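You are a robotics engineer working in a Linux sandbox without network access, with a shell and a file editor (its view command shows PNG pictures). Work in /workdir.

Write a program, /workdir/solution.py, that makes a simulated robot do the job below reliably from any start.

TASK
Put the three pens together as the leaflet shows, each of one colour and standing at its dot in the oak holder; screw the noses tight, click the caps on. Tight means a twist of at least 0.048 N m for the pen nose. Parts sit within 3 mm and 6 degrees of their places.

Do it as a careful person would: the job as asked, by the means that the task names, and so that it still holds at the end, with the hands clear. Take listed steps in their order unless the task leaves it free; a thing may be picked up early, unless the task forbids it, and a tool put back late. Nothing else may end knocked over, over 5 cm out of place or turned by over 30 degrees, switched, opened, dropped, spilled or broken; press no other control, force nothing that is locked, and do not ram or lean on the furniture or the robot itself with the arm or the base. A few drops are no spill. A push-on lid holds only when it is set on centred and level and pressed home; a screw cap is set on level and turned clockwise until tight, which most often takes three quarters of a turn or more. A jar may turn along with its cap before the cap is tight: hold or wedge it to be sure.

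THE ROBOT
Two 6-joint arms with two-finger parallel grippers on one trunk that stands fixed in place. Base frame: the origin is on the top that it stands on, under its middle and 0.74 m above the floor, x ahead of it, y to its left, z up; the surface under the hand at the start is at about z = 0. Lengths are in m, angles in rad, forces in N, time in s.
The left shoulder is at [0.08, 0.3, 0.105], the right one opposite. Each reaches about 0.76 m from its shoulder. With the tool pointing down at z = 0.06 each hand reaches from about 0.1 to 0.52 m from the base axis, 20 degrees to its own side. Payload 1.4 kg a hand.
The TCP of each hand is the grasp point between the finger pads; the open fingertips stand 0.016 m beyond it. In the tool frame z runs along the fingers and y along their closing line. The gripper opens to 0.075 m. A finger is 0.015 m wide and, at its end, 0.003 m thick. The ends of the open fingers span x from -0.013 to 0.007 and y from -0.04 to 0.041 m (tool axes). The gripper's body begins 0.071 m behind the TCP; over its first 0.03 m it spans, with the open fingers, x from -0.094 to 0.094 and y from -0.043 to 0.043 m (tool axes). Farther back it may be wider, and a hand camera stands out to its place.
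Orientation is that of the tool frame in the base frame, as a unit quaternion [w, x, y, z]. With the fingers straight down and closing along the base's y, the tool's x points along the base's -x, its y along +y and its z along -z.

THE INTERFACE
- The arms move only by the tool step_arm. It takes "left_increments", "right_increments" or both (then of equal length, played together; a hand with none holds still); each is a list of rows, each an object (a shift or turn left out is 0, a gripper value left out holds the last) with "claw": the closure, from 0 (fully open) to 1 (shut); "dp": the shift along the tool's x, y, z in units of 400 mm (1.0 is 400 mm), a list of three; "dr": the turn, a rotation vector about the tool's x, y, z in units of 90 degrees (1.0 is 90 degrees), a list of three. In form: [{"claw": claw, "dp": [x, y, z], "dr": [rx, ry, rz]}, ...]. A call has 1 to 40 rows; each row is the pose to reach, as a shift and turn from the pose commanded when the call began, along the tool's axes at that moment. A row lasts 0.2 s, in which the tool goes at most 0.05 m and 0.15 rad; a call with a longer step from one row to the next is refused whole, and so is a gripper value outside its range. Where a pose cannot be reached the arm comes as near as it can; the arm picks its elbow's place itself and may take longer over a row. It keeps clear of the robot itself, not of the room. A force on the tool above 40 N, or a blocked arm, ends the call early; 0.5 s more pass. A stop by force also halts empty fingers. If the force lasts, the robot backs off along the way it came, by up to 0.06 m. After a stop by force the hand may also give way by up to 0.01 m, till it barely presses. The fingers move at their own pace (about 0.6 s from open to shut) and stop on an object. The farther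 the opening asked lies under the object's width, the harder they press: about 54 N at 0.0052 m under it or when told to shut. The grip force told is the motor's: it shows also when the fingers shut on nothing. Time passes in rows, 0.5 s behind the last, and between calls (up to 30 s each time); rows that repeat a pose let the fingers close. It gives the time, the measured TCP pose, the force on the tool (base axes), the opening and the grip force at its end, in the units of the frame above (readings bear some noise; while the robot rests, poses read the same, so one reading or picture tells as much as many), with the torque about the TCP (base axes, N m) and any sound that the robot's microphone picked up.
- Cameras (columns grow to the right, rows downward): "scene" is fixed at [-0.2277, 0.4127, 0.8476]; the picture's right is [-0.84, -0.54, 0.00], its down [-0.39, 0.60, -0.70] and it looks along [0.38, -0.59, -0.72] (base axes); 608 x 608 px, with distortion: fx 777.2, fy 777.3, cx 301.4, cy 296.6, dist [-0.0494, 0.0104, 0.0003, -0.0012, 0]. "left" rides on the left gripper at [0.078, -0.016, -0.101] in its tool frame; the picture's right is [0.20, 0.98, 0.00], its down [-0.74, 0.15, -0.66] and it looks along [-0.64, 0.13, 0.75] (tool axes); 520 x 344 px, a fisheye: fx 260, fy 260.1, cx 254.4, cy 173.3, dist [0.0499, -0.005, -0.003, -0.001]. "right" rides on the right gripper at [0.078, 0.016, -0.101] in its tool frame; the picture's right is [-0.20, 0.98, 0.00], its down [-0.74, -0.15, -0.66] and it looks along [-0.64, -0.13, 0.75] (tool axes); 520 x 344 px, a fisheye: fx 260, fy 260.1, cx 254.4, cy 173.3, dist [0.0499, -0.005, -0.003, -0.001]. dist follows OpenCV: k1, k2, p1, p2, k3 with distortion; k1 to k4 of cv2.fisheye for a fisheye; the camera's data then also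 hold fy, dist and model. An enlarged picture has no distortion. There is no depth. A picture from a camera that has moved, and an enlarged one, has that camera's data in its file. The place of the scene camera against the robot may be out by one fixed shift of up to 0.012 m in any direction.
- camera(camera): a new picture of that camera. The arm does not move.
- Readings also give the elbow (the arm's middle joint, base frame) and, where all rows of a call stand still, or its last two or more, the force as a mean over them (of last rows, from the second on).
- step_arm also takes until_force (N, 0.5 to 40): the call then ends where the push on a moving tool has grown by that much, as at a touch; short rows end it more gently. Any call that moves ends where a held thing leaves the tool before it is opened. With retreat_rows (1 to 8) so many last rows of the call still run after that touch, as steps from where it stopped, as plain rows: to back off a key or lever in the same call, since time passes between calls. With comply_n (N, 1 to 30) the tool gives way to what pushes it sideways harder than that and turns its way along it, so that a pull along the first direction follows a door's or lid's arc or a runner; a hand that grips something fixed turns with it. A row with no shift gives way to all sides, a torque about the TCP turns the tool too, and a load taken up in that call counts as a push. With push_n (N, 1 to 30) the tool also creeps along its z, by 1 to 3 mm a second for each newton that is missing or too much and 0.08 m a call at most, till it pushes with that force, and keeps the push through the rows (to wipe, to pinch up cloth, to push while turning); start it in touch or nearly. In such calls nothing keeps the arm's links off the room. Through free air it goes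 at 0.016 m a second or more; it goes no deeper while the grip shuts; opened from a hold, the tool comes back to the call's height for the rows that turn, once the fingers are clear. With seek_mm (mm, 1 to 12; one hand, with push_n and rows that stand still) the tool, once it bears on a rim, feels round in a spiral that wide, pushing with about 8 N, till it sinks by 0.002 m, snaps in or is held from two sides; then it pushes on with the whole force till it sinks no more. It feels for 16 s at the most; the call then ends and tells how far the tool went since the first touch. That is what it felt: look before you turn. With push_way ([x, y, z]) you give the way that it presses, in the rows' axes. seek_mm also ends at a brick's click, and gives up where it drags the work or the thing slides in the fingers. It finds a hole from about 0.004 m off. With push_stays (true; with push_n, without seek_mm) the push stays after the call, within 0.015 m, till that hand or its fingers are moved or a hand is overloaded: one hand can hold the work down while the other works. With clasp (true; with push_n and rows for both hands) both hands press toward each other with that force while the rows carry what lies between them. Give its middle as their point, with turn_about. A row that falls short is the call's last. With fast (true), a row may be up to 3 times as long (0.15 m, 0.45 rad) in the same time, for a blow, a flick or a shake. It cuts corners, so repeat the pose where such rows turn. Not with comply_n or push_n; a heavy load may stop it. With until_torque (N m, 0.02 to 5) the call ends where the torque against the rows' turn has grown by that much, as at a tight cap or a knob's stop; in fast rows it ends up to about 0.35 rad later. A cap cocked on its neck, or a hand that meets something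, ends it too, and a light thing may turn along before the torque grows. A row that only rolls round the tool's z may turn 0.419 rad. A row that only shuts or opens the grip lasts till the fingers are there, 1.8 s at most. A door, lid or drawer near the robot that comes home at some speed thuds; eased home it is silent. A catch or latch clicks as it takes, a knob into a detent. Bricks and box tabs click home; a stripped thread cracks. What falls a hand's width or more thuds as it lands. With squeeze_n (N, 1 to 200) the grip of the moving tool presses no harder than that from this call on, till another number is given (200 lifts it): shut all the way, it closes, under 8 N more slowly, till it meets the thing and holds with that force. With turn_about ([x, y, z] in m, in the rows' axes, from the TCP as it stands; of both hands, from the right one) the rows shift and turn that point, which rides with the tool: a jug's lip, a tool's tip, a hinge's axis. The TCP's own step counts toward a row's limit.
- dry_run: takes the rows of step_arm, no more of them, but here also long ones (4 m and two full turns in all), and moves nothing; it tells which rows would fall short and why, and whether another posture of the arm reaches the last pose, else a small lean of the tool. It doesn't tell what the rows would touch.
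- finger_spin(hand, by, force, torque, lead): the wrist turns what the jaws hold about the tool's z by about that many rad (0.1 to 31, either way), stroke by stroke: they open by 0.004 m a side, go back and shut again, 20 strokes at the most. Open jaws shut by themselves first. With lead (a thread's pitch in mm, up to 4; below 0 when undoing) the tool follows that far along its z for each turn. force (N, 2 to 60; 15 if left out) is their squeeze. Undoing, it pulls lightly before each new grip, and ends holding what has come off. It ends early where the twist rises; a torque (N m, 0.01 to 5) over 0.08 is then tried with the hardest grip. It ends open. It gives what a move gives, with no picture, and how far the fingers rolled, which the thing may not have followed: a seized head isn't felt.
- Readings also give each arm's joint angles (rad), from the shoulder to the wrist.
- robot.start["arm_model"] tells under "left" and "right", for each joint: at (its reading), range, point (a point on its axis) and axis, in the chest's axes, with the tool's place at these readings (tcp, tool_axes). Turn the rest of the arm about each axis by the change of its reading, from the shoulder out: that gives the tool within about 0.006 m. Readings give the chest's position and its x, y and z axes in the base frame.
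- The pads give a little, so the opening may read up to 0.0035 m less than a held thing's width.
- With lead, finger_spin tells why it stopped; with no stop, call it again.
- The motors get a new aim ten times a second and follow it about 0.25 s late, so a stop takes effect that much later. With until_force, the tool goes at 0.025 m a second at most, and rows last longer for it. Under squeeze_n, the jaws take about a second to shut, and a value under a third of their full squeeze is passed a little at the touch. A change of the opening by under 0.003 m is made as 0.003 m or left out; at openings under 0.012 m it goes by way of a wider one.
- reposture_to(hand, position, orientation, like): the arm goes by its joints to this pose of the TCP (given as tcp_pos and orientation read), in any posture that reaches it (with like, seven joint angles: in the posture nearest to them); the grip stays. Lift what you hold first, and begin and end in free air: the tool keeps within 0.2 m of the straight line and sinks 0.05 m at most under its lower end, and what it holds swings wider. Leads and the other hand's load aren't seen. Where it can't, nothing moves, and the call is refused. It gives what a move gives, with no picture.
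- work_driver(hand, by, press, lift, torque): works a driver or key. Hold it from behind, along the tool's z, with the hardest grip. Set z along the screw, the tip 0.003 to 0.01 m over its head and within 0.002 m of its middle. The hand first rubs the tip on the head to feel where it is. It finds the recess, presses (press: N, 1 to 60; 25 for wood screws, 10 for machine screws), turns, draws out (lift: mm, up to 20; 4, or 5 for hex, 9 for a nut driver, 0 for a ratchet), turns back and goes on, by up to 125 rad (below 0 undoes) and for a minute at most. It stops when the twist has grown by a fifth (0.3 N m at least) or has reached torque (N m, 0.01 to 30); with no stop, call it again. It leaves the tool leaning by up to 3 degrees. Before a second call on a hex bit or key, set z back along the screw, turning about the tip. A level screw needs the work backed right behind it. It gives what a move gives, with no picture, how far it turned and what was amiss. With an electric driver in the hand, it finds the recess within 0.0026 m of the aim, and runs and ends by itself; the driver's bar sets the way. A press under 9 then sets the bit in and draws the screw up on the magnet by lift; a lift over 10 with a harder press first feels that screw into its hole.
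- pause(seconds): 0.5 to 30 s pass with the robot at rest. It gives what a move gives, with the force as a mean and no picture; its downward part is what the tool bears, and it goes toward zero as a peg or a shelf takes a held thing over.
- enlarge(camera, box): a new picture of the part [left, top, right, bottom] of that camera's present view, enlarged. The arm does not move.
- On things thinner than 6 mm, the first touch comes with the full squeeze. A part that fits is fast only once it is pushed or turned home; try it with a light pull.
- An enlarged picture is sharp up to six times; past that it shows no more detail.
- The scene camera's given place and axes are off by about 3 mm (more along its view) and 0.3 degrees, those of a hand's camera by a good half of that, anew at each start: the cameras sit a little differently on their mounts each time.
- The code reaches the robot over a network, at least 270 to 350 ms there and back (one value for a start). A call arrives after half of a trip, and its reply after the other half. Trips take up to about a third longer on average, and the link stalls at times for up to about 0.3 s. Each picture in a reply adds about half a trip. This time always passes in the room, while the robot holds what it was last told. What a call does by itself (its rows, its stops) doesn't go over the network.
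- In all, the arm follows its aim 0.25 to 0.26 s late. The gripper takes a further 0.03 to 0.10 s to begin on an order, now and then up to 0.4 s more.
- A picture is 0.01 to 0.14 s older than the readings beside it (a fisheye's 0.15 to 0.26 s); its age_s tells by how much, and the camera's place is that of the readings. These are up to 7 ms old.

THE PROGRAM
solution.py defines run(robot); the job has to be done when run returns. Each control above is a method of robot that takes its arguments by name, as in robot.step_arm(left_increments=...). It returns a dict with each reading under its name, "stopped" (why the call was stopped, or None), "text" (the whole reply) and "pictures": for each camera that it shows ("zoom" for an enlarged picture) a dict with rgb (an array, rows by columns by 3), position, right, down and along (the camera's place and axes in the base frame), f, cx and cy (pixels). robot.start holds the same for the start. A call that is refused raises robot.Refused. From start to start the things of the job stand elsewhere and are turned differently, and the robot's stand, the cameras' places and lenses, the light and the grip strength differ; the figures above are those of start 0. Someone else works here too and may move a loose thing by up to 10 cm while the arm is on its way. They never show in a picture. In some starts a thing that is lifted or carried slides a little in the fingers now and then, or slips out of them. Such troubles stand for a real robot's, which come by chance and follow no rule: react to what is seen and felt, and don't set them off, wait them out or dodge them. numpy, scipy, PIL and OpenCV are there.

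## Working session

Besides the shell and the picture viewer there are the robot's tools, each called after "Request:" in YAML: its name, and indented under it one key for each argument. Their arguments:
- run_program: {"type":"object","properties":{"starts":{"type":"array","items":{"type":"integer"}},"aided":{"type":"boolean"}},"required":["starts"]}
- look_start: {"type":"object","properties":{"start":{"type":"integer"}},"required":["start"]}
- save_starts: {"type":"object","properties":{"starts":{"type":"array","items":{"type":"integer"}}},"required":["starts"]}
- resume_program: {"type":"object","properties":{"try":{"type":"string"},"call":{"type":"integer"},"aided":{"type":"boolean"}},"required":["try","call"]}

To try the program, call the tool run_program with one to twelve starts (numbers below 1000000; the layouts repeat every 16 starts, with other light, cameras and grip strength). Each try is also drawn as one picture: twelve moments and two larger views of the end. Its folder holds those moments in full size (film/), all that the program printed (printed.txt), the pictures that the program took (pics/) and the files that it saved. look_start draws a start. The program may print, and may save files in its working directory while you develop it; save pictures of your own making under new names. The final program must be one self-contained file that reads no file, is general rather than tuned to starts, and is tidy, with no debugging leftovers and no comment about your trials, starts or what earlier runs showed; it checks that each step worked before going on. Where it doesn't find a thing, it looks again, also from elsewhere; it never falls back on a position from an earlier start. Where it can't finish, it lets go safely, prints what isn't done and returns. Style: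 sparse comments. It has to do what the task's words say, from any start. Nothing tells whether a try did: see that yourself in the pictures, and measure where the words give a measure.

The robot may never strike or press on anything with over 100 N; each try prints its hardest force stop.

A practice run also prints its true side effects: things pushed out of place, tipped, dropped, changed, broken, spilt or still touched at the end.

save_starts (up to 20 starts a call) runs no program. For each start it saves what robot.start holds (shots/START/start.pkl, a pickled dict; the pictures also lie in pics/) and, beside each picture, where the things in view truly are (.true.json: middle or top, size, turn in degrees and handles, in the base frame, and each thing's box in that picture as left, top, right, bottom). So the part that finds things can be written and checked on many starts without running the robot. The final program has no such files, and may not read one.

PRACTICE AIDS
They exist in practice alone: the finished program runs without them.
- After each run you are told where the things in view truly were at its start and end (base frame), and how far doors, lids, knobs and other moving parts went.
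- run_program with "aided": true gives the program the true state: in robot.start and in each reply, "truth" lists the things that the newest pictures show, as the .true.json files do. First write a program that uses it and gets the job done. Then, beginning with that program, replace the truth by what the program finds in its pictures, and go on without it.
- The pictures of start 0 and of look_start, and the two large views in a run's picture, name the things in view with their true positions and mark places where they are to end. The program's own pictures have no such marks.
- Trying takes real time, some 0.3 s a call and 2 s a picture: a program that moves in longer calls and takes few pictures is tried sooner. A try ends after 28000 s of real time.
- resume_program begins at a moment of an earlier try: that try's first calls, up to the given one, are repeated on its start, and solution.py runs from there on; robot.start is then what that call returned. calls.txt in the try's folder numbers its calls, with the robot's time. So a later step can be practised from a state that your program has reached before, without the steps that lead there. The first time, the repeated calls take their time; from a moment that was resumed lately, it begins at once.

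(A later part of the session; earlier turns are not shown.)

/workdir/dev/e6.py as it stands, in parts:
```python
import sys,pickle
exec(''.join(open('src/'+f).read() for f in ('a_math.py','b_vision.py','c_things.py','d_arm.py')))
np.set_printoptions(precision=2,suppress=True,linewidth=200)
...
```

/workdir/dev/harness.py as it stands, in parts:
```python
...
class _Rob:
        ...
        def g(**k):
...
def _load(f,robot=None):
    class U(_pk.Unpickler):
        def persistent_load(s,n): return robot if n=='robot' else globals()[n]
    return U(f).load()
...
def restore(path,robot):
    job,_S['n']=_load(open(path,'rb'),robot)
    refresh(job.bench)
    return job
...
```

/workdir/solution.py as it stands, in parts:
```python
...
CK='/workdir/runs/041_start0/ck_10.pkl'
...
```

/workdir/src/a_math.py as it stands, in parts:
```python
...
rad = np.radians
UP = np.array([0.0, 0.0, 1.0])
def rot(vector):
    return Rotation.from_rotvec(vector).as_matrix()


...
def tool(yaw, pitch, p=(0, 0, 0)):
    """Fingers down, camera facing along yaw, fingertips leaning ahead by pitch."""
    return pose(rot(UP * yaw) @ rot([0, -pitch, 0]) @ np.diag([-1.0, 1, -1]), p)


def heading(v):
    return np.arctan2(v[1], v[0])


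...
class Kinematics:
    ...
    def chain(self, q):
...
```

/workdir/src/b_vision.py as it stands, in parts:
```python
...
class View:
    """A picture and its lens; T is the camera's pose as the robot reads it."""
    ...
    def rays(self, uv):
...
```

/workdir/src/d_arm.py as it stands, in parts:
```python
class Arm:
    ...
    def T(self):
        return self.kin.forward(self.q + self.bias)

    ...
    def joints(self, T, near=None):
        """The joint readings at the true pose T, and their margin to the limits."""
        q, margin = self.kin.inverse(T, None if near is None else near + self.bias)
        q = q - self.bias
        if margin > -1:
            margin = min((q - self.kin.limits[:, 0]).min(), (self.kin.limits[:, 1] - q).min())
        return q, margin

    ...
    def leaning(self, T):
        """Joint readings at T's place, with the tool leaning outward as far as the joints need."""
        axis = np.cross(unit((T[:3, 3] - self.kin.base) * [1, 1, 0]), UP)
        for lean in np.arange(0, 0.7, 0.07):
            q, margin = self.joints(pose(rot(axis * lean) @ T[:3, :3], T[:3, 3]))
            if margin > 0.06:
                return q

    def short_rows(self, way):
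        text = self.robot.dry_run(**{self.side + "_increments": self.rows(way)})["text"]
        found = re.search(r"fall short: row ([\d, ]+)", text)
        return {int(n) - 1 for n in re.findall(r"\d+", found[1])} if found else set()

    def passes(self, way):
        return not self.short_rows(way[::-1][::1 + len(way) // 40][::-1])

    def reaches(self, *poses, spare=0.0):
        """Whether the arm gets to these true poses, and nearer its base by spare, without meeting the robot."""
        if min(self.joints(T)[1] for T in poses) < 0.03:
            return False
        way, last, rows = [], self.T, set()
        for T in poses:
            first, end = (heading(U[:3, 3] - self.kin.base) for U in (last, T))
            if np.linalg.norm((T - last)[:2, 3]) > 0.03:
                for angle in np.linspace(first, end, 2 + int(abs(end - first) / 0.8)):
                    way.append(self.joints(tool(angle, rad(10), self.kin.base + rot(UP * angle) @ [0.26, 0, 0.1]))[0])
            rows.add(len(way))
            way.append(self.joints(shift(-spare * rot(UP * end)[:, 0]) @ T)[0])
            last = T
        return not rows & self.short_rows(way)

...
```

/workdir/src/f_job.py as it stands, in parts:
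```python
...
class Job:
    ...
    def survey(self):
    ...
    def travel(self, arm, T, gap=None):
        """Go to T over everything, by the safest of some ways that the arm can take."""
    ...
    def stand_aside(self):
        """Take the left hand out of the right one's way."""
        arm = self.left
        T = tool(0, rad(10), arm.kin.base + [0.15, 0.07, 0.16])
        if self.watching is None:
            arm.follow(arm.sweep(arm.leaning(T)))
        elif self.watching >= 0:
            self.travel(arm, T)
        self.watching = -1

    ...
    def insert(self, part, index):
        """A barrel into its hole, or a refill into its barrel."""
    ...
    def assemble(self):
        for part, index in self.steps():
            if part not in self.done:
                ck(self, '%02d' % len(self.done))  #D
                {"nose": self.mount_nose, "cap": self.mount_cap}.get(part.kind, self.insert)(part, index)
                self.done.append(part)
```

```bash
cd /workdir; cat dev/harness.py dev/main.py dev/build.sh dev/d.sh dev/ed.py dev/lg.py dev/off2.py dev/mont.py; ls runs | tail -15; ls runs/043_start0 | head -30
```

```text
# ---------------- development harness ----------------
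import pickle as _pk, time as _time, os as _os, sys as _sys, traceback as _tb
np.set_printoptions(precision=4, suppress=True, linewidth=200)
_LOG=[];_VIEWS=[];_S={'n':0,'clock':0,'pic':0,'truth':[]}
class _Rob:
    def __init__(s,r): s._r=r; s.start=r.start; s.Refused=r.Refused
    def __getattr__(s,name):
        f=getattr(s._r,name)
        def g(**k):
            _S['n']+=1
            r=f(**k)
            _S['clock']=r.get('clock',_S['clock'])
            if r.get('truth'): _S['truth']=r['truth']
            _LOG.append((_S['n'],name,k,{a:b for a,b in r.items() if a!='pictures'}))
            if name not in('camera','enlarge','dry_run'):
                ex=[l for l in r['text'].split('\n') if l.split(':')[0].split('_')[0] not in('left','right','clock','chest position','chest axes','truth') and 'allow a turn' not in l and 'stops so far' not in l]
                if ex or r['stopped']: dbg('  <%s>'%name,[e[:110] for e in ex] or r['stopped'])
            return r
        return g
_F=None
def dbg(*a):
    global _F
    if _F is None:_F=open('dbg.txt','w')
    print('%d|%.0f|'%(_S['n'],_S['clock']),*[x.round(2) if isinstance(x,np.ndarray) else round(float(x),3) if isinstance(x,(float,np.floating)) else x for x in a],file=_F,flush=True)
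_CL=('Job','Arm','Kinematics','View','Part','Fixture','Outline','Bench')
def _dump(obj,f):
    class P(_pk.Pickler):
        def persistent_id(s,o):
            if isinstance(o,_Rob): return 'robot'
            return o.__name__ if isinstance(o,type) and o.__name__ in _CL else None
        def reducer_override(s,o):
            if type(o).__name__ in _CL and not isinstance(o,type):
                d=vars(o)
                if type(o).__name__=='View': d=dict(d,rgb=d['rgb'].astype(np.uint8) if o.__dict__.get('kept') else np.zeros(d['rgb'].shape[:2]+(0,),np.uint8))
                return (object.__new__,(type(o),),d)
            return NotImplemented
    P(f).dump(obj)
def _load(f,robot=None):
    class U(_pk.Unpickler):
        def persistent_load(s,n): return robot if n=='robot' else globals()[n]
    return U(f).load()
def ck(job,name):
    with open('ck_%s.pkl'%name,'wb') as f:_dump((job,_S['n']),f)
    dbg('CHECKPOINT',name,'call',_S['n'])
def restore(path,robot):
    job,_S['n']=_load(open(path,'rb'),robot)
    refresh(job.bench)
    return job
def refresh(b):
    for f in b.fixtures.values(): f.half,f.top,f.pitch,f.rows=FIXTURES[f.name].values()
    for p in b.parts: vars(p).update(SHAPES[p.kind])
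def keep(bench,arm,views):
    if KEEP and len(views)>1:
        for v in views:v.kept=True
        _os.makedirs('kept',exist_ok=True)
        with open('kept/%04d.pkl'%_S['n'],'wb') as f:_dump((bench,arm,views),f)
def truth(X,fresh=False):
    if not _S['truth']: return
    if fresh: _S['job'].left.picture(np.array([0,0,1.]),58)
    dbg('      T',' | '.join('%s %d %d z%d y%d t%d'%(t['name'][4:],t['centre'][0]*1e3+.5,np.floor(t['centre'][1]*1e3+.5),t['foot_top_z'][0]*1e3+.5,t['yaw'],t['tilt']) for t in _S['truth'] if np.hypot(t['centre'][0]-X[0],t['centre'][1]-X[1])<0.03 and t['name'].startswith('pen')))
def overlay(view,T,outline,name=None,k=None):
    if name and not OVERLAYS and name!='lost': return
    k=k or (2 if view.model else 1)
    im=cv2.resize(np.clip(255*(view.rgb/255)**0.75,0,255).astype(np.uint8),None,fx=k,fy=k,interpolation=cv2.INTER_CUBIC)
    X,uv,n,_=find_edges(view,T,outline,2)
    P=lambda a:tuple(np.round(((a+.5)*k-.5)*16).astype(int).tolist())
    for a in view.pixels(apply(T,outline.X)):
        if abs(a).max()<2000: cv2.circle(im,P(a),14,(255,0,255),-1,cv2.LINE_AA,4)
    for a,m,nn in zip(view.pixels(apply(T,X)),uv,n):
        cv2.circle(im,P(a),16,(0,255,0) if abs((a-m)@nn)<1.5 else (255,255,0),-1,cv2.LINE_AA,4)
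    if name: cv2.imwrite('ov_%04d_%s.jpg'%(_S['n'],name),im[...,::-1])
    return im
def run(robot):
    rob=_Rob(robot);t=_time.time()
    try: devrun(rob)
    except Exception as e:
        dbg('EXC',_tb.format_exc(limit=-5));print('EXC',repr(e))
    finally:
        dbg('real time',_time.time()-t,'cpu',_time.process_time())
        _pk.dump(_LOG,open('log.pkl','wb'))
KEEP=OVERLAYS=True
def devrun(robot):
    if CK: job=restore(CK,robot)
    else: job=Job(robot)
    _S['job']=job
    if not CK: job.survey()
    job.assemble()
#!/bin/bash
# usage: build.sh [run-prefix checkpoint [main file]]
cd /workdir; CK=None; [ -n "$2" ] && CK="'$(ls -d /workdir/runs/$1*|head -1)/ck_$2.pkl'" && grep "CHECKPOINT $2" runs/$1*/dbg.txt
(cat src/[a-f]_*.py dev/harness.py; echo "CK=$CK"; cat ${3:-dev/main.py}) > solution.py; python3 -m py_compile solution.py
#!/bin/bash
# usage: d.sh run pattern-to-drop [tail]
grep -v "${2:-look \|choice\|travel\|sight\|hold\|felt}" /workdir/runs/$1*/dbg.txt | cut -c1-${W:-150} | tail -${3:-80}
def sub(f,a,b,c=1):
    f='/workdir/src/'+f;s=open(f).read();assert a in s,(f,a);open(f,'w').write(s.replace(a,b) if c==0 else s.replace(a,b,c))
def between(f,a,b,new):
    f='/workdir/src/'+f;s=open(f).read();i=s.index(a);j=s.index(b,i) if b else len(s);open(f,'w').write(s[:i]+new+s[j:])
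import sys,pickle,glob,numpy as np
np.set_printoptions(precision=1,suppress=True,linewidth=200)
L=pickle.load(open(glob.glob('/workdir/runs/%s*/log.pkl'%sys.argv[1])[0],'rb'))
a,b=map(int,sys.argv[2:4])
for n,name,k,r in L:
    if a<=n<=b and name not in('camera','enlarge','dry_run'):
        s='left' if 'left_increments' in k else 'right'
        rows=k.get(s+'_increments')
        print(n,name[:4],s[0],*( (len(rows),np.array(rows[-1].get('dp'))*400,np.array(rows[-1].get('dr',[0,0,0]))*90) if rows else ()),{a:b for a,b in k.items() if a.split('_')[0] in('push','seek','squeeze') and a!='push_way'} or '','p',np.array(r[s+'_tcp_pos'])*1e3,'q6',r[s+'_joint angles'][-1],'F',r[s+'_wrist_force'],'M',r[s+'_ft_torque'],'gap',round(r[s+'_finger_gap']*1e3,1),r['stopped'] or '')
# offline: source + harness, for kept views
import sys,glob,os
exec(''.join(open(f).read() for f in sorted(glob.glob('/workdir/src/[a-z]_*.py')))+open('/workdir/dev/harness.py').read())
sys.path.insert(0,'/workdir/dev');from mont import mont
def dbg(*a): print(*[x.round(3) if isinstance(x,np.ndarray) else round(float(x),3) if isinstance(x,(float,np.floating)) else x for x in a])
IMS=[];_ov=overlay
def overlay(view,T,outline,name=None,k=None): IMS.append(_ov(view,T,outline,None,k))
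def kept(run,n):
    b,arm,views=_load(open(glob.glob('/workdir/runs/%s*/kept/%04d.pkl'%(run,n))[0],'rb'))
    for v in views: v.rgb=v.rgb.astype(np.float32)
    refresh(b)
    return b,arm,views
import sys
from PIL import Image, ImageDraw
def mont(files,out='pics/m.png',cols=3,w=520):
    ims=[Image.open(f).convert('RGB') if isinstance(f,str) else Image.fromarray(f) for f in files]
    ims=[i.resize((w,int(i.height*w/i.width)),Image.LANCZOS) for i in ims]
    h=max(i.height for i in ims); rows=(len(ims)+cols-1)//cols
    W=Image.new('RGB',(w*min(cols,len(ims)),h*rows))
    for k,i in enumerate(ims):
        W.paste(i,(w*(k%cols),h*(k//cols)))
        ImageDraw.Draw(W).text((w*(k%cols)+3,h*(k//cols)+3),files[k].split('/')[-1] if isinstance(files[k],str) else str(k),fill=(255,255,0))
    W.save(out)
if __name__=='__main__':
    mont(sys.argv[3:],cols=int(sys.argv[1]),w=int(sys.argv[2]))
031_start9
032_start0
032_start14
032_start9
033_start0
034_start0
035_start0
036_start0
037_start0
038_start0
039_start0
040_start0
041_start0
042_start0
043_start0
calls.txt
ck_10.pkl
ck_11.pkl
dbg.txt
film
film.png
kept
log.pkl
ov_1079_lcap.jpg
ov_1079_lnose.jpg
ov_1079_rcap.jpg
ov_1079_rnose.jpg
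ov_1087_lcap.jpg
ov_1117_lcap.jpg
ov_1117_lnose.jpg
ov_1117_rcap.jpg
ov_1117_rnose.jpg
ov_1125_lcap.jpg
ov_1125_lnose.jpg
ov_1125_rcap.jpg
ov_1125_rnose.jpg
ov_1133_lcap.jpg
pics
printed.txt
solution.py
```

```bash
cd /workdir; ls runs/043_start0/film; cat runs/043_start0/printed.txt | head -20; dev/d.sh 043 'zzz' 100; grep -h "travel left\|choice left" runs/03[3-5]*/dbg.txt runs/04*/dbg.txt | cut -c1-150
```

```text
00_1752s.png
01_1752s.png
02_1752s.png
03_1845s.png
04_1845s.png
05_1845s.png
06_1845s.png
07_1845s.png
08_1845s.png
09_1936s.png
10_1936s.png
11_1936s.png
1051|0| CHECKPOINT 10 call 1051
1054|0| choice right 0.219 18.597 [ 210.38 -343.97  103.  ] 0.008
1055|0| travel right [ 0.21 -0.34  0.1 ] cost 0.021 21 top 0.194
1057|1826|   look right cap rack True 0.75 192 [-10.23   1.22   0.82   0.19  -0.29  -0.33]
1059|1828|   look right cap rack False 0.663 167 [-0.31  0.28 -0.23  0.15  0.05 -0.1 ]
1059|1828|     settled 0 [-0.13 -0.09 -0.49]
1061|1830|   look right cap rack False 0.703 180 [-0.81  0.1   0.16  0.01 -0.04 -0.09]
1061|1830|     settled 0 [-0.82  0.53  0.31]
1063|1832|   look right cap rack False 0.71 181 [-0.02  0.37 -0.12  0.11 -0.05  0.14]
1063|1832|     settled 0 [0.49 0.2  0.41]
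1064|1835| shut red cap 14.4 [0.35 0.22 0.2 ]
1065|1835|   look right cap rack False 0.702 113 [-0.04  0.01  0.05  0.   -0.03  0.  ]
1067|1837| choice right 0.0 18.861 [ 192.22 -155.08  166.35] 0.008
1068|1837| travel right [ 0.19 -0.16  0.17] cost 0.028 28 top 0.187
1070|1845|   look right holder True 0.994 153 [ 5.84  9.15 -3.78 -0.47 -0.52  0.33]
1071|1845| choice left 0.212 -81.122 [161.35  40.88 145.  ] 0.008
1072|1845| travel left [0.16 0.04 0.14] cost 0.005 5 top 0.163
1074|1848|   look left holder False 0.995 192 [-0.91 -0.83  0.69 -0.18  0.13 -0.05]
1075|1851|     settled 1 [-0.64  0.49  0.02]
1076|1851|   look right holder False 0.994 180 [ 0.31  0.04 -0.23 -0.09 -0.09  0.11]
1078|1851|   look left holder False 0.984 190 [-0.06 -0.01 -0.01  0.01  0.01 -0.  ]
1079|1851|     sight right red nose 0.875 70 [-0.04  0.03] lean -0.163
1079|1851|     sight left red nose 0.842 48 [0.94 0.56] lean 0.095
1079|1851|     sight right red cap 0.865 45 [0.13 0.57] lean 0.029
1079|1851|     sight left red cap 0.883 53 [0.69 1.23] lean 1.487
1079|1851|   hold [-1.25 -1.69 -0.13] [-11.61  -0.06 -56.11] rise 0.553
1079|1851| align red cap 0 [-0.74  0.77  0.16] tilt [1.39 0.46]
1079|1851|       T barrel 193 -160 z6 y16 t0 | refill 193 -159 z10 y-65 t0 | nose 193 -160 z72 y82 t0 | cap 192 -158 z120 y-90 t1
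1080|1856| lower 0.1 [0.05 0.16 0.97] F [2.4 1.5 2.9]
1081|1860| lower 0.076 [-0.84  0.24  0.86] F [3.2 2.8 2.9]
1082|1862|   <step_arm> ['heard: snap']
1086|1868|   look left holder False 0.984 190 [-0.02  0.03  0.04 -0.   -0.    0.02]
1087|1868|     sight left red cap 0.901 91 [1.99 0.56] lean 0.378
1087|1868| CHECK red cap [1.99 0.56] 0.378 0.901
1087|1868|       T barrel 193 -160 z6 y16 t0 | nose 193 -160 z72 y82 t0 | cap 194 -160 z75 y-90 t0
1087|1868| CHECKPOINT 11 call 1087
1088|1868| choice right 0.014 1.596 [ 212.18 -393.87  103.  ] 0.008
1089|1868| travel right [ 0.21 -0.39  0.1 ] cost 0.029 29 top 0.193
1091|1877|   look right cap rack True 0.892 148 [-6.42  3.19  0.54  0.61 -0.28 -0.38]
1093|1879|   look right cap rack False 0.866 142 [ 0.01 -0.05 -0.18  0.   -0.06 -0.13]
1093|1879|     settled 0 [-0.15 -0.57 -0.27]
1095|1882|   look right cap rack False 0.851 143 [-0.58  0.36 -0.08  0.03 -0.03 -0.16]
1095|1882|     settled 0 [-0.7  -0.51  0.1 ]
1097|1884|   look right cap rack False 0.878 144 [-0.09  0.03 -0.07  0.01 -0.04  0.06]
1097|1884|     settled 0 [-0.06  0.8   0.7 ]
1098|1886| shut blue cap 14.4 [0.14 1.13 0.34]
1099|1886|   look right cap rack False 0.972 69 [ 0.28 -0.02  0.16  0.   -0.09  0.03]
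1101|1888| choice right 0.0 1.919 [190.58 -89.14 166.43] 0.008
1102|1888| travel right [ 0.19 -0.09  0.17] cost 0.037 37 top 0.186
1104|1898|   look right holder True 0.995 192 [ 2.65  7.85 -3.58 -0.71 -0.47  0.52]
1108|1898| choice left 0.224 -74.122 [135.36 100.61 145.  ] 0.008
1109|1898| travel left [0.14 0.1  0.14] cost 0.01 10 top 0.179
1110|1903|   <step_arm> ['the left forearm leant on something, up to 20 N', 'stopped in row 10 (left hand): the arm was blocked (forearm on something 
1111|1903|   look left holder False 0.799 159 [-0.68  0.37  0.08 -0.03  0.12  0.  ]
1112|1905|   <step_arm> ['the left forearm leant on something, up to 5 N']
1113|1907|   <step_arm> ['the left forearm leant on something, up to 8 N']
1113|1907|     settled 2 [-0.4   0.62 -0.93]
1114|1907|   look right holder False 0.995 198 [-0.32  0.23 -0.67 -0.11  0.08  0.2 ]
1116|1907|   look left holder False 0.823 163 [-0.03  0.03  0.01 -0.    0.01  0.01]
1117|1907|     sight right blue nose 0.863 69 [0.25 0.79] lean -0.068
1117|1907|     sight left blue nose 0.829 68 [1.17 0.37] lean 0.13
1117|1907|     sight right blue cap 0.727 40 [1.12 0.96] lean -0.003
1117|1907|     sight left blue cap 0.883 53 [ 1.73 -0.04] lean -0.05
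1117|1907|   hold [-0.83 -1.78  0.84] [-10.03  -0.21 -56.42] rise 0.28
1117|1907| align blue cap 0 [-0.22  1.94 -2.43] tilt [0.67 0.18]
1117|1907|       T barrel 193 -95 z6 y-113 t0 | refill 193 -95 z10 y-144 t0 | nose 193 -95 z72 y-2 t0 | cap 193 -92 z118 y-90 t1
1118|1911|   <step_arm> ['the left forearm leant on something, up to 8 N']
1119|1913|   <step_arm> ['the left forearm leant on something, up to 8 N']
1120|1915|   <step_arm> ['the left forearm leant on something, up to 8 N']
1121|1918|   <step_arm> ['the left forearm leant on something, up to 8 N']
1121|1918|     settled 4 [-1.14  0.47 -0.07]
1122|1918|   look right holder False 0.99 198 [-0.17 -0.01  0.02 -0.03  0.02  0.04]
1124|1918|   look left holder False 0.783 155 [-0.04 -0.02  0.04 -0.03  0.01  0.01]
1125|1918|     sight right blue nose 0.845 49 [-0.3  -0.51] lean -0.039
1125|1918|     sight left blue nose 0.803 57 [-0.17  0.17] lean 0.213
1125|1918|     sight right blue cap 0.939 46 [ 0.09 -0.07] lean 0.027
1125|1918|     sight left blue cap 0.879 51 [-0.08  0.29] lean 0.802
1125|1918|   hold [-1.28 -1.5   0.7 ] [-10.78   0.02 -56.28] rise 0.101
1125|1918| align blue cap 1 [-0.98  0.97 -0.4 ] tilt [1.25 0.3 ]
1125|1918|       T barrel 193 -95 z6 y-113 t0 | refill 193 -95 z10 y-144 t0 | nose 193 -95 z72 y-2 t0 | cap 192 -94 z120 y-91 t1
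1126|1923| lower 0.1 [-2.39  1.28  0.42] F [2.8 4.2 3.3]
1127|1927|   <step_arm> ['the left forearm leant on something, up to 6 N']
1127|1927| lower 0.076 [-2.24  0.85  0.32] F [1.9 3.5 3.1]
1128|1929|   <step_arm> ['heard: snap']
1129|1930|   <reposture_to> ['the left forearm leant on something, up to 7 N']
1132|1934|   look left holder False 0.827 162 [ 0.01 -0.02  0.03 -0.02  0.    0.04]
1133|1934|     sight left blue cap 0.583 70 [1.9 0.5] lean 0.591
1133|1934| CHECK blue cap [1.9 0.5] 0.591 0.583
1133|1934|       T barrel 193 -95 z6 y-113 t0 | nose 193 -95 z72 y-2 t0 | cap 194 -95 z75 y-91 t0
1133|1934| real time 55.379 cpu 5.139
34|58| choice left 0.2 -88.123 [ 0.19 -0.02  0.14]
35|58| travel left [ 0.19 -0.02  0.14] cost 0.032 32 top 0.208
37|62| choice left 0.2 -88.123 [ 0.19 -0.02  0.14]
38|62| travel left [ 0.19 -0.02  0.14] cost 0.032 32 top 0.208
63|96| travel left [0.21 0.37 0.16] cost 0.035 35 top 0.231
84|133| choice left 0.201 -88.123 [0.19 0.04 0.14]
85|133| travel left [0.19 0.04 0.14] cost 0.029 29 top 0.219
110|166| travel left [0.21 0.37 0.16] cost 0.029 29 top 0.217
135|209| choice left 0.2 -88.123 [0.18 0.11 0.14]
136|209| travel left [0.18 0.11 0.14] cost 0.02 20 top 0.177
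161|240| travel left [0.21 0.37 0.16] cost 0.02 20 top 0.177
188|286| choice left 0.2 -88.123 [ 0.19 -0.02  0.14]
189|286| travel left [ 0.19 -0.02  0.14] cost 0.038 38 top 0.247
161|0| travel left [0.21 0.37 0.16] cost 0.02 20 top 0.177
188|292| choice left 0.2 -88.123 [ 0.19 -0.02  0.14]
189|292| travel left [ 0.19 -0.02  0.14] cost 0.038 38 top 0.247
229|342| travel left [0.21 0.37 0.16] cost 0.037 37 top 0.237
253|389| choice left 0.201 -88.123 [0.19 0.04 0.14]
254|389| travel left [0.19 0.04 0.14] cost 0.029 29 top 0.219
294|438| travel left [0.21 0.37 0.16] cost 0.029 29 top 0.216
317|478| choice left 0.2 -88.123 [0.18 0.11 0.14]
318|478| travel left [0.18 0.11 0.14] cost 0.02 20 top 0.166
375|555| choice left 0.212 -81.122 [ 0.16 -0.02  0.14]
376|555| travel left [ 0.16 -0.02  0.14] cost 0.011 11 top 0.159
376|557| choice left 0.212 -81.122 [ 0.16 -0.02  0.14]
377|557| travel left [ 0.16 -0.02  0.14] cost 0.011 11 top 0.159
586|942| choice left 0.212 -81.122 [0.16 0.04 0.14]
587|942| travel left [0.16 0.04 0.14] cost 0.005 5 top 0.164
796|1339| choice left 0.2 -88.123 [0.18 0.11 0.14]
797|1339| travel left [0.18 0.11 0.14] cost 0.008 8 top 0.157
1029|1787| choice left 0.212 -81.122 [ 0.16 -0.02  0.14]
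1030|1787| travel left [ 0.16 -0.02  0.14] cost 0.011 11 top 0.157
1071|1845| choice left 0.212 -81.122 [161.35  40.88 145.  ] 0.008
1072|1845| travel left [0.16 0.04 0.14] cost 0.005 5 top 0.163
1108|1898| choice left 0.224 -74.122 [135.36 100.61 145.  ] 0.008
1109|1898| travel left [0.14 0.1  0.14] cost 0.01 10 top 0.179
```

View /workdir/runs/043_start0/film.png

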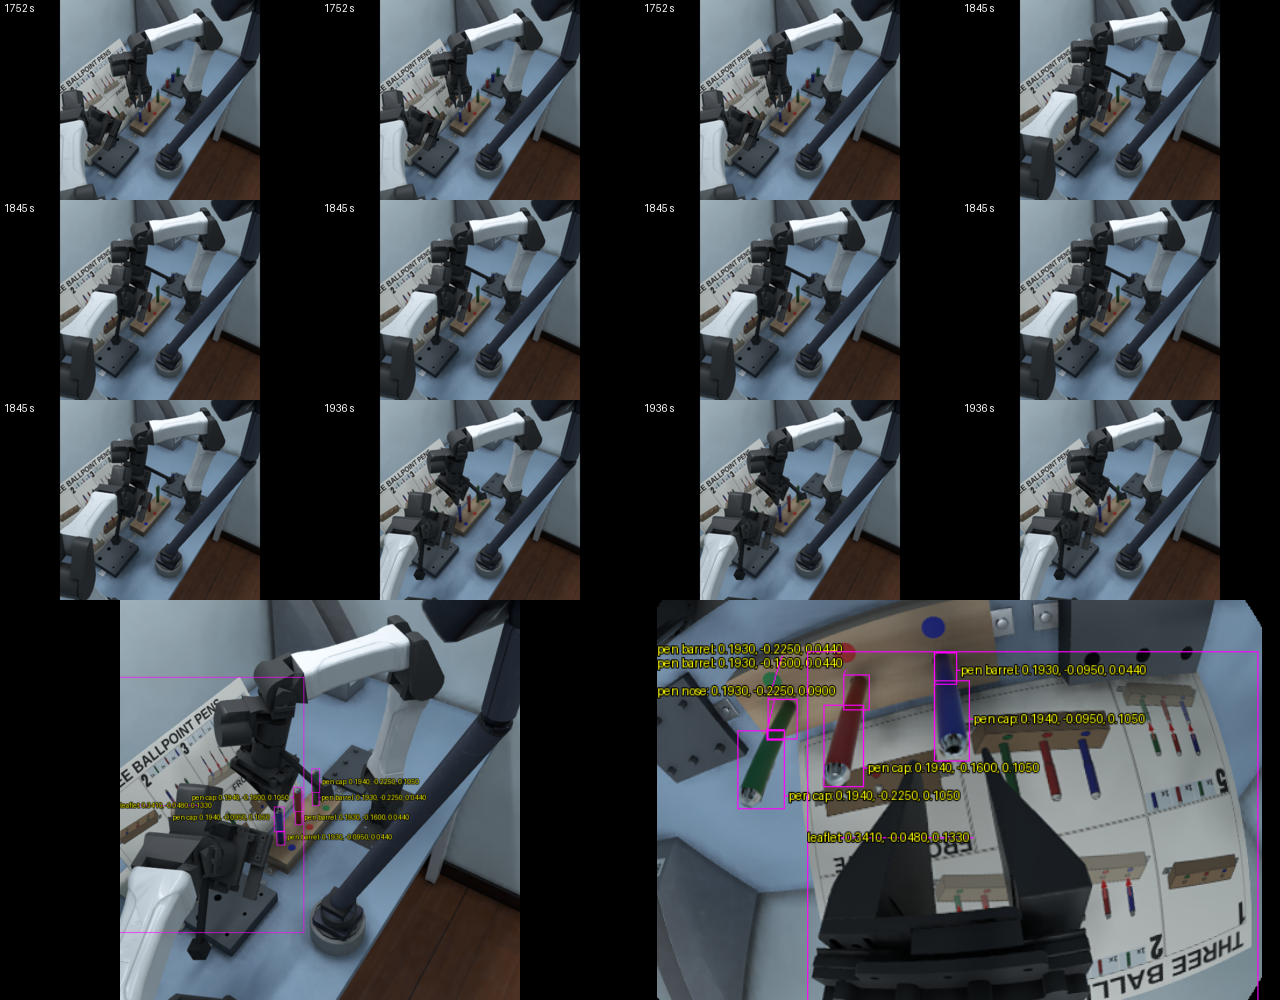

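```bash
cd /workdir; python3 dev/mont.py 3 520 shots/0/pics/000_left.png shots/1/pics/000_left.png shots/5/pics/000_left.png shots/9/pics/000_left.png shots/12/pics/000_left.png shots/14/pics/000_left.png 2>&1 || ls shots/0/pics; python3 - <<'E'
import pickle,glob
L=pickle.load(open('runs/043_start0/log.pkl','rb'))
for n,name,k,r in L:
    if n in(1110,1112): print(r['text'][:1500]); print(r['stopped'])
E
```

```text
clock: 1902.9
left_tcp_pos: [0.137, 0.0826, 0.1726]
left_orientation: [0.299, 0.565, 0.734, -0.228]
left_wrist_force: [1.8, 0.0, -2.2]
left_ft_torque: [-0.02, 0.0, -0.01]
left_finger_gap: 0.0749
left_finger_force: 0.0
left_joint angles: [1.187, -0.691, 0.0, 2.232, 0.831, 1.487, -0.091]
left_elbow: [0.0041, 0.437, 0.3091]
right_tcp_pos: [0.1955, -0.0802, 0.1612]
right_orientation: [0.092, -0.033, 0.995, -0.005]
right_wrist_force: [0.7, -0.2, 0.5]
right_ft_torque: [0.0, 0.03, 0.01]
right_finger_gap: 0.0144
right_finger_force: 53.8
right_joint angles: [0.986, -0.033, 0.0, 1.695, 1.381, 1.728, 0.911]
right_elbow: [0.0659, -0.2911, 0.3692]
left joints allow a turn about the tool's z of: [2.094, -2.269]
the left forearm leant on something, up to 20 N
chest position: [-0.0001, -0.0001, 0.1051]
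chest axes: [[1.0, 0.0, 0.0], [0.0, 1.0, 0.0], [0.0, 0.0, 1.0]]
stops so far: 2, the hardest at 40 N
stopped in row 10 (left hand): the arm was blocked (forearm on something outside); the commanded pose is now the measured one
stopped in row 10 (left hand): the arm was blocked (forearm on something outside); the commanded pose is now the measured one
clock: 1905.2
left_tcp_pos: [0.137, 0.0825, 0.1728]
left_orientation: [0.299, 0.565, 0.734, -0.228]
left_wrist_force: [1.0, 1.6, -1.8]
left_mean force: [1.05, 0.75, -1.32]
left_ft_torque: [0.01, -0.02, 0.01]
left_finger_gap: 0.0749
left_finger_force: 0.1
left_joint angles: [1.187, -0.689, 0.0, 2.232, 0.831, 1.487, -0.091]
left_elbow: [0.005, 0.437, 0.3091]
right_tcp_pos: [0.1927, -0.0878, 0.1573]
right_orientation: [0.079, -0.029, 0.996, -0.004]
right_wrist_force: [0.9, 4.1, 3.1]
right_mean force: [1.24, 4.95, 3.03]
right_ft_torque: [-0.06, 0.0, -0.06]
right_finger_gap: 0.0144
right_finger_force: 54.2
right_joint angles: [0.963, -0.052, 0.0, 1.73, 1.377, 1.702, 0.899]
right_elbow: [0.0631, -0.295, 0.369]
right joints allow a turn about the tool's z of: [1.047, -3.142]
the left forearm leant on something, up to 5 N
chest position: [-0.0001, -0.0001, 0.1051]
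chest axes: [[1.0, 0.0, 0.0], [0.0, 1.0, 0.0], [0.0, 0.0, 1.0]]
stops so far: 2, the hardest at 40 N
None
```

View /workdir/pics/m.png

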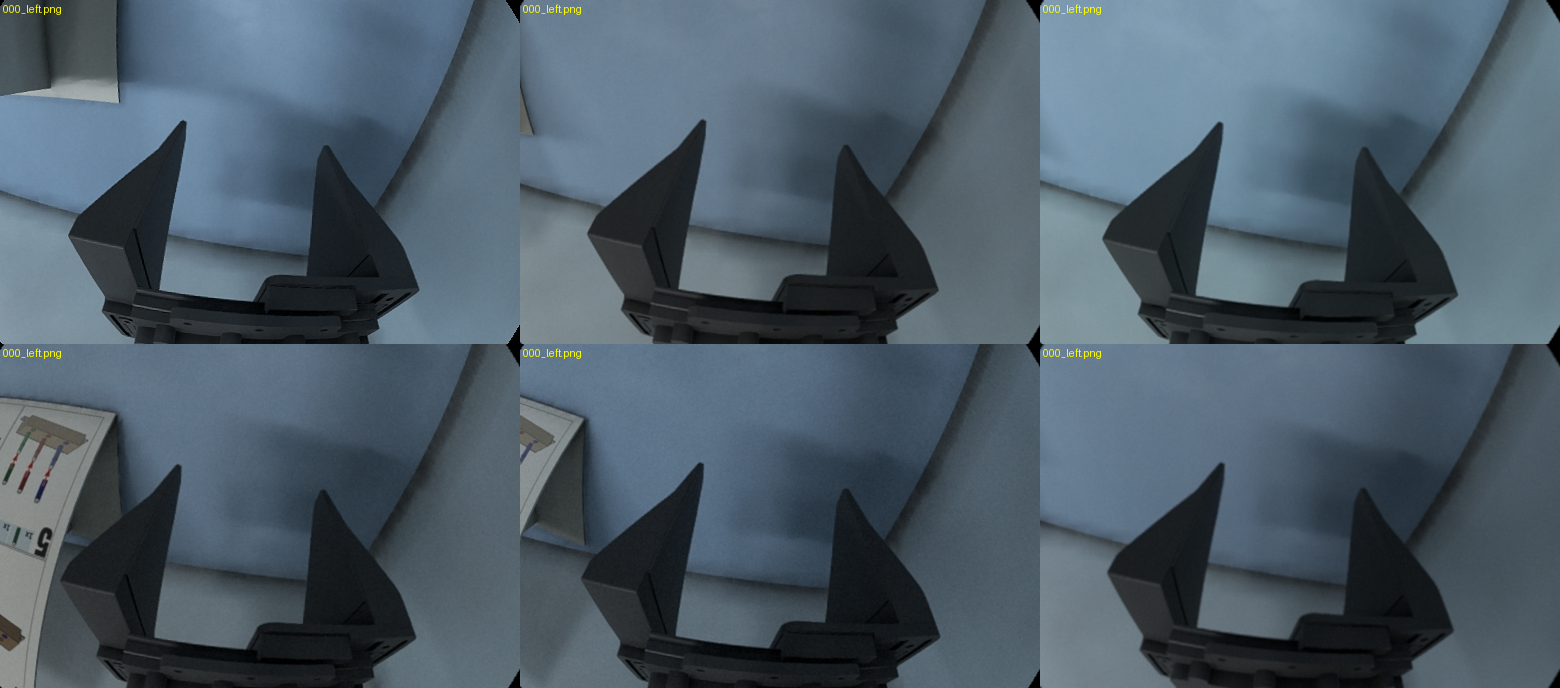

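```bash
cd /workdir; cat > dev/t10.py <<'E'
exec(open('/workdir/dev/off2.py').read())
import pickle
for s in range(16):
    st=pickle.load(open('/workdir/shots/%d/start.pkl'%s,'rb'))
    v=View(st['pictures']['left']);g=cv2.GaussianBlur(v.rgb.sum(2),(0,0),1.5)
    out=[]
    for row in (30,80,130):
        c=400+np.argmin(g[row,400:490]-cv2.blur(g,(21,1))[row,400:490])
        r=v.rays([c,row])@v.T[:3,:3].T;X=v.T[:3,3]-r*v.T[2,3]/r[2];out.append(X[:2])
    print(s,np.round(out,3).tolist(),st['left_tcp_pos'])
E
python3 dev/t10.py; python3 - <<'E'
import pickle,glob,numpy as np
for side in('left','right'):
  E=[]
  for f in sorted(glob.glob('/workdir/runs/0[34]*/log.pkl')):
    for n,name,k,r in pickle.load(open(f,'rb')):
        if side+'_elbow' in r: E.append(r[side+'_elbow']+[r[side+'_joint angles'][1]])
  E=np.array(E);print(side,E.min(0),E.max(0))
E
```

```text
0 [[0.29, 0.463], [0.343, 0.467], [0.401, 0.471]] [0.3976, 0.2935, 0.1099]
1 [[0.296, 0.458], [0.351, 0.458], [0.411, 0.459]] [0.3985, 0.2936, 0.1174]
2 [[0.287, 0.469], [0.343, 0.466], [0.404, 0.464]] [0.3969, 0.2933, 0.1144]
3 [[0.292, 0.463], [0.347, 0.461], [0.407, 0.461]] [0.3978, 0.2935, 0.116]
4 [[0.293, 0.461], [0.349, 0.462], [0.409, 0.464]] [0.3977, 0.2939, 0.1189]
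5 [[0.296, 0.461], [0.352, 0.459], [0.414, 0.457]] [0.3983, 0.2931, 0.1196]
6 [[0.294, 0.463], [0.351, 0.46], [0.412, 0.458]] [0.3985, 0.2934, 0.1178]
7 [[0.297, 0.458], [0.352, 0.455], [0.413, 0.454]] [0.3981, 0.2936, 0.1193]
8 [[0.29, 0.462], [0.346, 0.459], [0.406, 0.456]] [0.3974, 0.2931, 0.1152]
9 [[0.291, 0.466], [0.345, 0.468], [0.404, 0.474]] [0.3985, 0.2929, 0.1159]
10 [[0.295, 0.454], [0.347, 0.456], [0.405, 0.459]] [0.3972, 0.2946, 0.1131]
11 [[0.292, 0.463], [0.348, 0.461], [0.408, 0.461]] [0.3978, 0.2937, 0.1153]
12 [[0.295, 0.454], [0.348, 0.455], [0.407, 0.459]] [0.398, 0.2942, 0.117]
13 [[0.294, 0.456], [0.346, 0.459], [0.405, 0.464]] [0.3981, 0.2935, 0.115]
14 [[0.291, 0.465], [0.347, 0.464], [0.407, 0.464]] [0.3976, 0.2934, 0.1149]
15 [[0.287, 0.468], [0.34, 0.471], [0.399, 0.474]] [0.3979, 0.2934, 0.1081]Traceback (most recent call last):
  File "<stdin>", line 5, in <module>
ValueError: too many values to unpack (expected 4)
```

```bash
cd /workdir; python3 - <<'E'
import sys;sys.path.insert(0,'dev');from ed import *
sub('d_arm.py','''    def short_rows(self, way):''','''    def elbow_in(self, q):
        """Whether the elbow stays over the table; there may be a wall beside it."""
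        return abs(self.kin.chain(q)[2][2, 1]) < abs(self.kin.base[1]) + 0.09

    def short_rows(self, way):''')
sub('d_arm.py','''        return not self.short_rows(way[::-1][::1 + len(way) // 40][::-1])''','''        return all(map(self.elbow_in, way[3:])) and not self.short_rows(way[::-1][::1 + len(way) // 40][::-1])''')
sub('d_arm.py','''        if min(self.joints(T)[1] for T in poses) < 0.03:
            return False''','''        if not all(margin > 0.03 and self.elbow_in(q) for q, margin in map(self.joints, poses)):
            return False''')
sub('f_job.py','[0.15, 0.07, 0.16]','[0.16, 0.035, 0.16]')
E
cat > dev/t11.py <<'E'
exec(open('/workdir/dev/off2.py').read())
job,n=_load(open('/workdir/runs/043_start0/ck_11.pkl','rb'))
arm=job.left;bench=job.bench
print(arm.kin.base,arm.bias, arm.kin.chain(arm.q)[2][2])
for index in range(3):
    hole = job.hole(index) * [1, 1, 0]
    row = bench.holder.T[:3, 1] * np.sign(bench.holder.T[:3, 1] @ (arm.kin.base - hole))
    for turn, far in itertools.product(rad([0, 7, -7, 14]), (0.18,0.2, 0.23)):
        way = rot(UP * turn) @ row
        T = tool(heading(-way), rad(40), hole + way * far + UP * 0.145)
        q,m=arm.joints(T)
        print(index,round(turn*57.3),far,T[:2,3].round(3),arm.kin.chain(q)[2][2].round(3),round(m,2),arm.elbow_in(q))
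T = tool(0, rad(10), arm.kin.base + [0.16, 0.035, 0.16]);q=arm.leaning(T);print(q,arm.kin.chain(q)[2][2])
E
python3 dev/t11.py
```

```text
[0.0599 0.2999 0.    ] [-0.0276  0.0094  0.0157  0.0534 -0.0084 -0.0217] [0.0222 0.3814 0.3452]
0 0 0.18 [ 0.188 -0.042] [0.059 0.303 0.368] 0.95 True
0 0 0.2 [ 0.188 -0.022] [0.051 0.319 0.366] 0.94 True
0 0 0.23 [0.187 0.008] [0.038 0.341 0.36 ] 0.9 True
0 7 0.18 [ 0.167 -0.044] [0.056 0.313 0.367] 0.99 True
0 7 0.2 [ 0.163 -0.024] [0.049 0.332 0.364] 0.97 True
0 7 0.23 [0.159 0.006] [0.038 0.359 0.356] 0.94 True
0 -7 0.18 [ 0.21  -0.042] [0.067 0.286 0.369] 0.89 True
0 -7 0.2 [ 0.212 -0.022] [0.06  0.3   0.368] 0.87 True
0 -7 0.23 [0.215 0.007] [0.048 0.317 0.366] 0.83 True
0 14 0.18 [ 0.145 -0.049] [0.057 0.316 0.367] 0.99 True
0 14 0.2 [ 0.14  -0.029] [0.053 0.336 0.363] 0.98 True
0 14 0.23 [ 0.131 -0.   ] [0.047 0.365 0.355] 0.94 True
1 0 0.18 [0.186 0.023] [0.03  0.352 0.357] 0.88 True
1 0 0.2 [0.186 0.043] [0.019 0.364 0.351] 0.84 True
1 0 0.23 [0.185 0.073] [0.001 0.379 0.341] 0.77 True
1 7 0.18 [0.164 0.021] [0.031 0.369 0.352] 0.92 True
1 7 0.2 [0.161 0.041] [0.022 0.385 0.344] 0.88 True
1 7 0.23 [0.157 0.071] [0.005 0.407 0.329] 0.81 False
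1 -7 0.18 [0.208 0.023] [0.038 0.33  0.363] 0.81 True
1 -7 0.2 [0.21  0.042] [0.029 0.339 0.36 ] 0.77 True
1 -7 0.23 [0.213 0.072] [0.013 0.348 0.354] 0.7 True
1 14 0.18 [0.143 0.016] [0.039 0.377 0.35 ] 0.91 True
1 14 0.2 [0.137 0.036] [0.034 0.396 0.341] 0.86 False
1 14 0.23 [0.129 0.065] [0.027 0.423 0.324] 0.8 False
2 0 0.18 [0.184 0.088] [-0.01   0.383  0.336] 0.73 True
2 0 0.2 [0.184 0.108] [-0.024  0.387  0.328] 0.67 True
2 0 0.23 [0.183 0.138] [-0.046  0.383  0.319] 0.56 True
2 7 0.18 [0.162 0.086] [-0.007  0.41   0.323] 0.78 False
2 7 0.2 [0.159 0.106] [-0.021  0.419  0.312] 0.72 False
2 7 0.23 [0.155 0.135] [-0.047  0.424  0.295] 0.61 False
2 -7 0.18 [0.206 0.088] [0.002 0.356 0.349] 0.66 True
2 -7 0.2 [0.208 0.107] [-0.009  0.356  0.346] 0.6 True
2 -7 0.23 [0.211 0.137] [-0.022  0.35   0.342] 0.49 True
2 14 0.18 [0.141 0.081] [0.011 0.429 0.316] 0.78 False
2 14 0.2 [0.135 0.101] [0.002 0.444 0.302] 0.74 False
2 14 0.23 [0.127 0.129] [-0.012  0.463  0.279] 0.64 False
[-0.1707 -0.4013  1.9666  1.3266  1.5449 -0.1736] [-0.022   0.2857  0.3482]
```

```bash
cd /workdir; python3 - <<'E'
import sys;sys.path.insert(0,'dev');from ed import *
sub('d_arm.py','abs(self.kin.base[1]) + 0.09','abs(self.kin.base[1]) + 0.1')
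sub('f_job.py','''                self.done.append(part)''','''                self.done.append(part)

    def clear_hands(self):
        self.stand_aside()
        self.travel(self.right, tool(0, rad(10), self.right.kin.base + [0.18, -0.03, 0.17]))''')
E
cat > dev/main.py <<'E'
def devrun(robot):
    if CK: job=restore(CK,robot)
    else: job=Job(robot)
    _S['job']=job
    if not CK: job.survey()
    job.assemble()
    job.clear_hands()
    print('ALL DONE')
E
dev/build.sh; df -h /workdir | tail -1; du -sh runs
```

```text
/dev/vda        252G  2.8G   79G   4% /
1.4G	runs
```

Request:
run_program:
  starts: [2,3,4]
  aided: true

```text
start 2: the program ran to its end; ended at 1333 s after 777 calls; force stops 0; side effects: pn nose blue is still touched; picture: runs/044_start2/film.png
truly, at the start (base frame, m): pen barrel middle [0.217, 0.075, 0.043], turned -90.0 degrees; pen refill middle [0.153, 0.025, 0.057], turned -90.0 degrees; pen barrel middle [0.217, 0.025, 0.043], turned -90.0 degrees; pen refill middle [0.153, 0.075, 0.057], turned -90.0 degrees; pen barrel middle [0.217, 0.125, 0.043], turned -90.0 degrees; pen refill middle [0.153, 0.125, 0.057], turned -90.0 degrees; pen nose middle [0.153, -0.445, 0.03], turned -90.0 degrees; pen cap middle [0.218, -0.395, 0.042], turned -90.0 degrees; pen nose middle [0.153, -0.345, 0.03], turned -90.0 degrees; pen cap middle [0.218, -0.345, 0.042], turned -90.0 degrees; pen nose middle [0.153, -0.395, 0.03], turned -90.0 degrees; pen cap middle [0.218, -0.445, 0.042], turned -90.0 degrees; leaflet middle [0.392, -0.194, 0.133], turned -101.0 degrees; magazine file middle [0.475, -0.68, 0.155], turned -92.0 degrees
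truly, at the end (base frame, m): pen barrel middle [0.193, -0.095, 0.044], turned -90.0 degrees; pen refill middle [0.193, -0.095, 0.062], turned -119.0 degrees; pen barrel middle [0.193, -0.16, 0.044], turned 39.0 degrees; pen refill middle [0.192, -0.16, 0.062], turned -22.0 degrees; pen barrel middle [0.193, -0.225, 0.044], turned -80.0 degrees; pen refill middle [0.193, -0.225, 0.062], turned -41.0 degrees; pen nose middle [0.195, -0.101, 0.143], turned 20.0 degrees; pen cap middle [0.218, -0.395, 0.042], turned -90.0 degrees; pen nose middle [0.193, -0.16, 0.09], turned 104.0 degrees; pen cap middle [0.218, -0.345, 0.042], turned -90.0 degrees; pen nose middle [0.193, -0.225, 0.09], turned 151.0 degrees; pen cap middle [0.218, -0.445, 0.042], turned -90.0 degrees; leaflet middle [0.392, -0.194, 0.133], turned -101.0 degrees
EXC Trouble('the left arm cannot reach that place')

start 3: the program ran to its end; ended at 2055 s after 1184 calls; force stops 0; side effects: pn cap blue is still touched; picture: runs/044_start3/film.png
truly, at the start (base frame, m): pen barrel middle [0.217, 0.075, 0.043], turned -90.0 degrees; pen refill middle [0.153, 0.025, 0.057], turned -90.0 degrees; pen barrel middle [0.217, 0.025, 0.043], turned -90.0 degrees; pen refill middle [0.153, 0.075, 0.057], turned -90.0 degrees; pen barrel middle [0.217, 0.125, 0.043], turned -90.0 degrees; pen refill middle [0.153, 0.125, 0.057], turned -90.0 degrees; pen nose middle [0.153, -0.445, 0.03], turned -90.0 degrees; pen cap middle [0.218, -0.395, 0.042], turned -90.0 degrees; pen nose middle [0.153, -0.345, 0.03], turned -90.0 degrees; pen cap middle [0.218, -0.345, 0.042], turned -90.0 degrees; pen nose middle [0.153, -0.395, 0.03], turned -90.0 degrees; pen cap middle [0.218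, -0.445, 0.042], turned -90.0 degrees; magazine file middle [0.475, -0.68, 0.155], turned -92.0 degrees; leaflet middle [0.426, -0.152, 0.133], turned -77.0 degrees
truly, at the end (base frame, m): pen barrel middle [0.193, -0.095, 0.044], turned 31.0 degrees; pen refill middle [0.193, -0.095, 0.062], turned 5.0 degrees; pen barrel middle [0.193, -0.16, 0.044], turned 36.0 degrees; pen barrel middle [0.193, -0.225, 0.044], turned 117.0 degrees; pen nose middle [0.193, -0.095, 0.09], turned 155.0 degrees; pen cap middle [0.195, -0.095, 0.152], turned -90.0 degrees; pen nose middle [0.193, -0.16, 0.09], turned 90.0 degrees; pen cap middle [0.194, -0.16, 0.105], turned -90.0 degrees; pen nose middle [0.193, -0.225, 0.09], turned -12.0 degrees; pen cap middle [0.194, -0.225, 0.105], turned -90.0 degrees; leaflet middle [0.426, -0.152, 0.133], turned -77.0 degrees
EXC Trouble('the left arm cannot reach that place')

start 4: the program ran to its end; ended at 2431 s after 1428 calls; force stops 0; side effects: none; picture: runs/044_start4/film.png
truly, at the start (base frame, m): pen barrel middle [0.217, 0.075, 0.043], turned -90.0 degrees; pen refill middle [0.153, 0.025, 0.057], turned -90.0 degrees; pen barrel middle [0.217, 0.025, 0.043], turned -90.0 degrees; pen refill middle [0.153, 0.075, 0.057], turned -90.0 degrees; pen barrel middle [0.217, 0.125, 0.043], turned -90.0 degrees; pen refill middle [0.153, 0.125, 0.057], turned -90.0 degrees; pen nose middle [0.153, -0.445, 0.03], turned -90.0 degrees; pen cap middle [0.218, -0.395, 0.042], turned -90.0 degrees; pen nose middle [0.153, -0.345, 0.03], turned -90.0 degrees; pen cap middle [0.218, -0.345, 0.042], turned -90.0 degrees; pen nose middle [0.153, -0.395, 0.03], turned -90.0 degrees; pen cap middle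 [0.218, -0.445, 0.042], turned -90.0 degrees; magazine file middle [0.475, -0.68, 0.155], turned -92.0 degrees; leaflet middle [0.428, -0.13, 0.133], turned -107.0 degrees
truly, at the end (base frame, m): pen barrel middle [0.193, -0.095, 0.044], turned -113.0 degrees; pen barrel middle [0.193, -0.16, 0.044], turned -99.0 degrees; pen barrel middle [0.194, -0.225, 0.044], turned -15.0 degrees; pen nose middle [0.193, -0.095, 0.09], turned -18.0 degrees; pen cap middle [0.194, -0.095, 0.105], turned -89.0 degrees; pen nose middle [0.193, -0.16, 0.09], turned -23.0 degrees; pen cap middle [0.194, -0.16, 0.105], turned -88.0 degrees; pen nose middle [0.194, -0.225, 0.09], turned -98.0 degrees; pen cap middle [0.194, -0.225, 0.105], turned -90.0 degrees; leaflet middle [0.428, -0.13, 0.133], turned -107.0 degrees; magazine file middle [0.475, -0.68, 0.155], turned -92.0 degrees
ALL DONE
```

```bash
cd /workdir; ls runs | tail -3; for r in 044 045 046; do tail -1 runs/$r*/dbg.txt; done
```

```text
044_start2
044_start3
044_start4tail: option used in invalid context -- 1
tail: cannot open 'runs/045*/dbg.txt' for reading: No such file or directory
tail: cannot open 'runs/046*/dbg.txt' for reading: No such file or directory
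```

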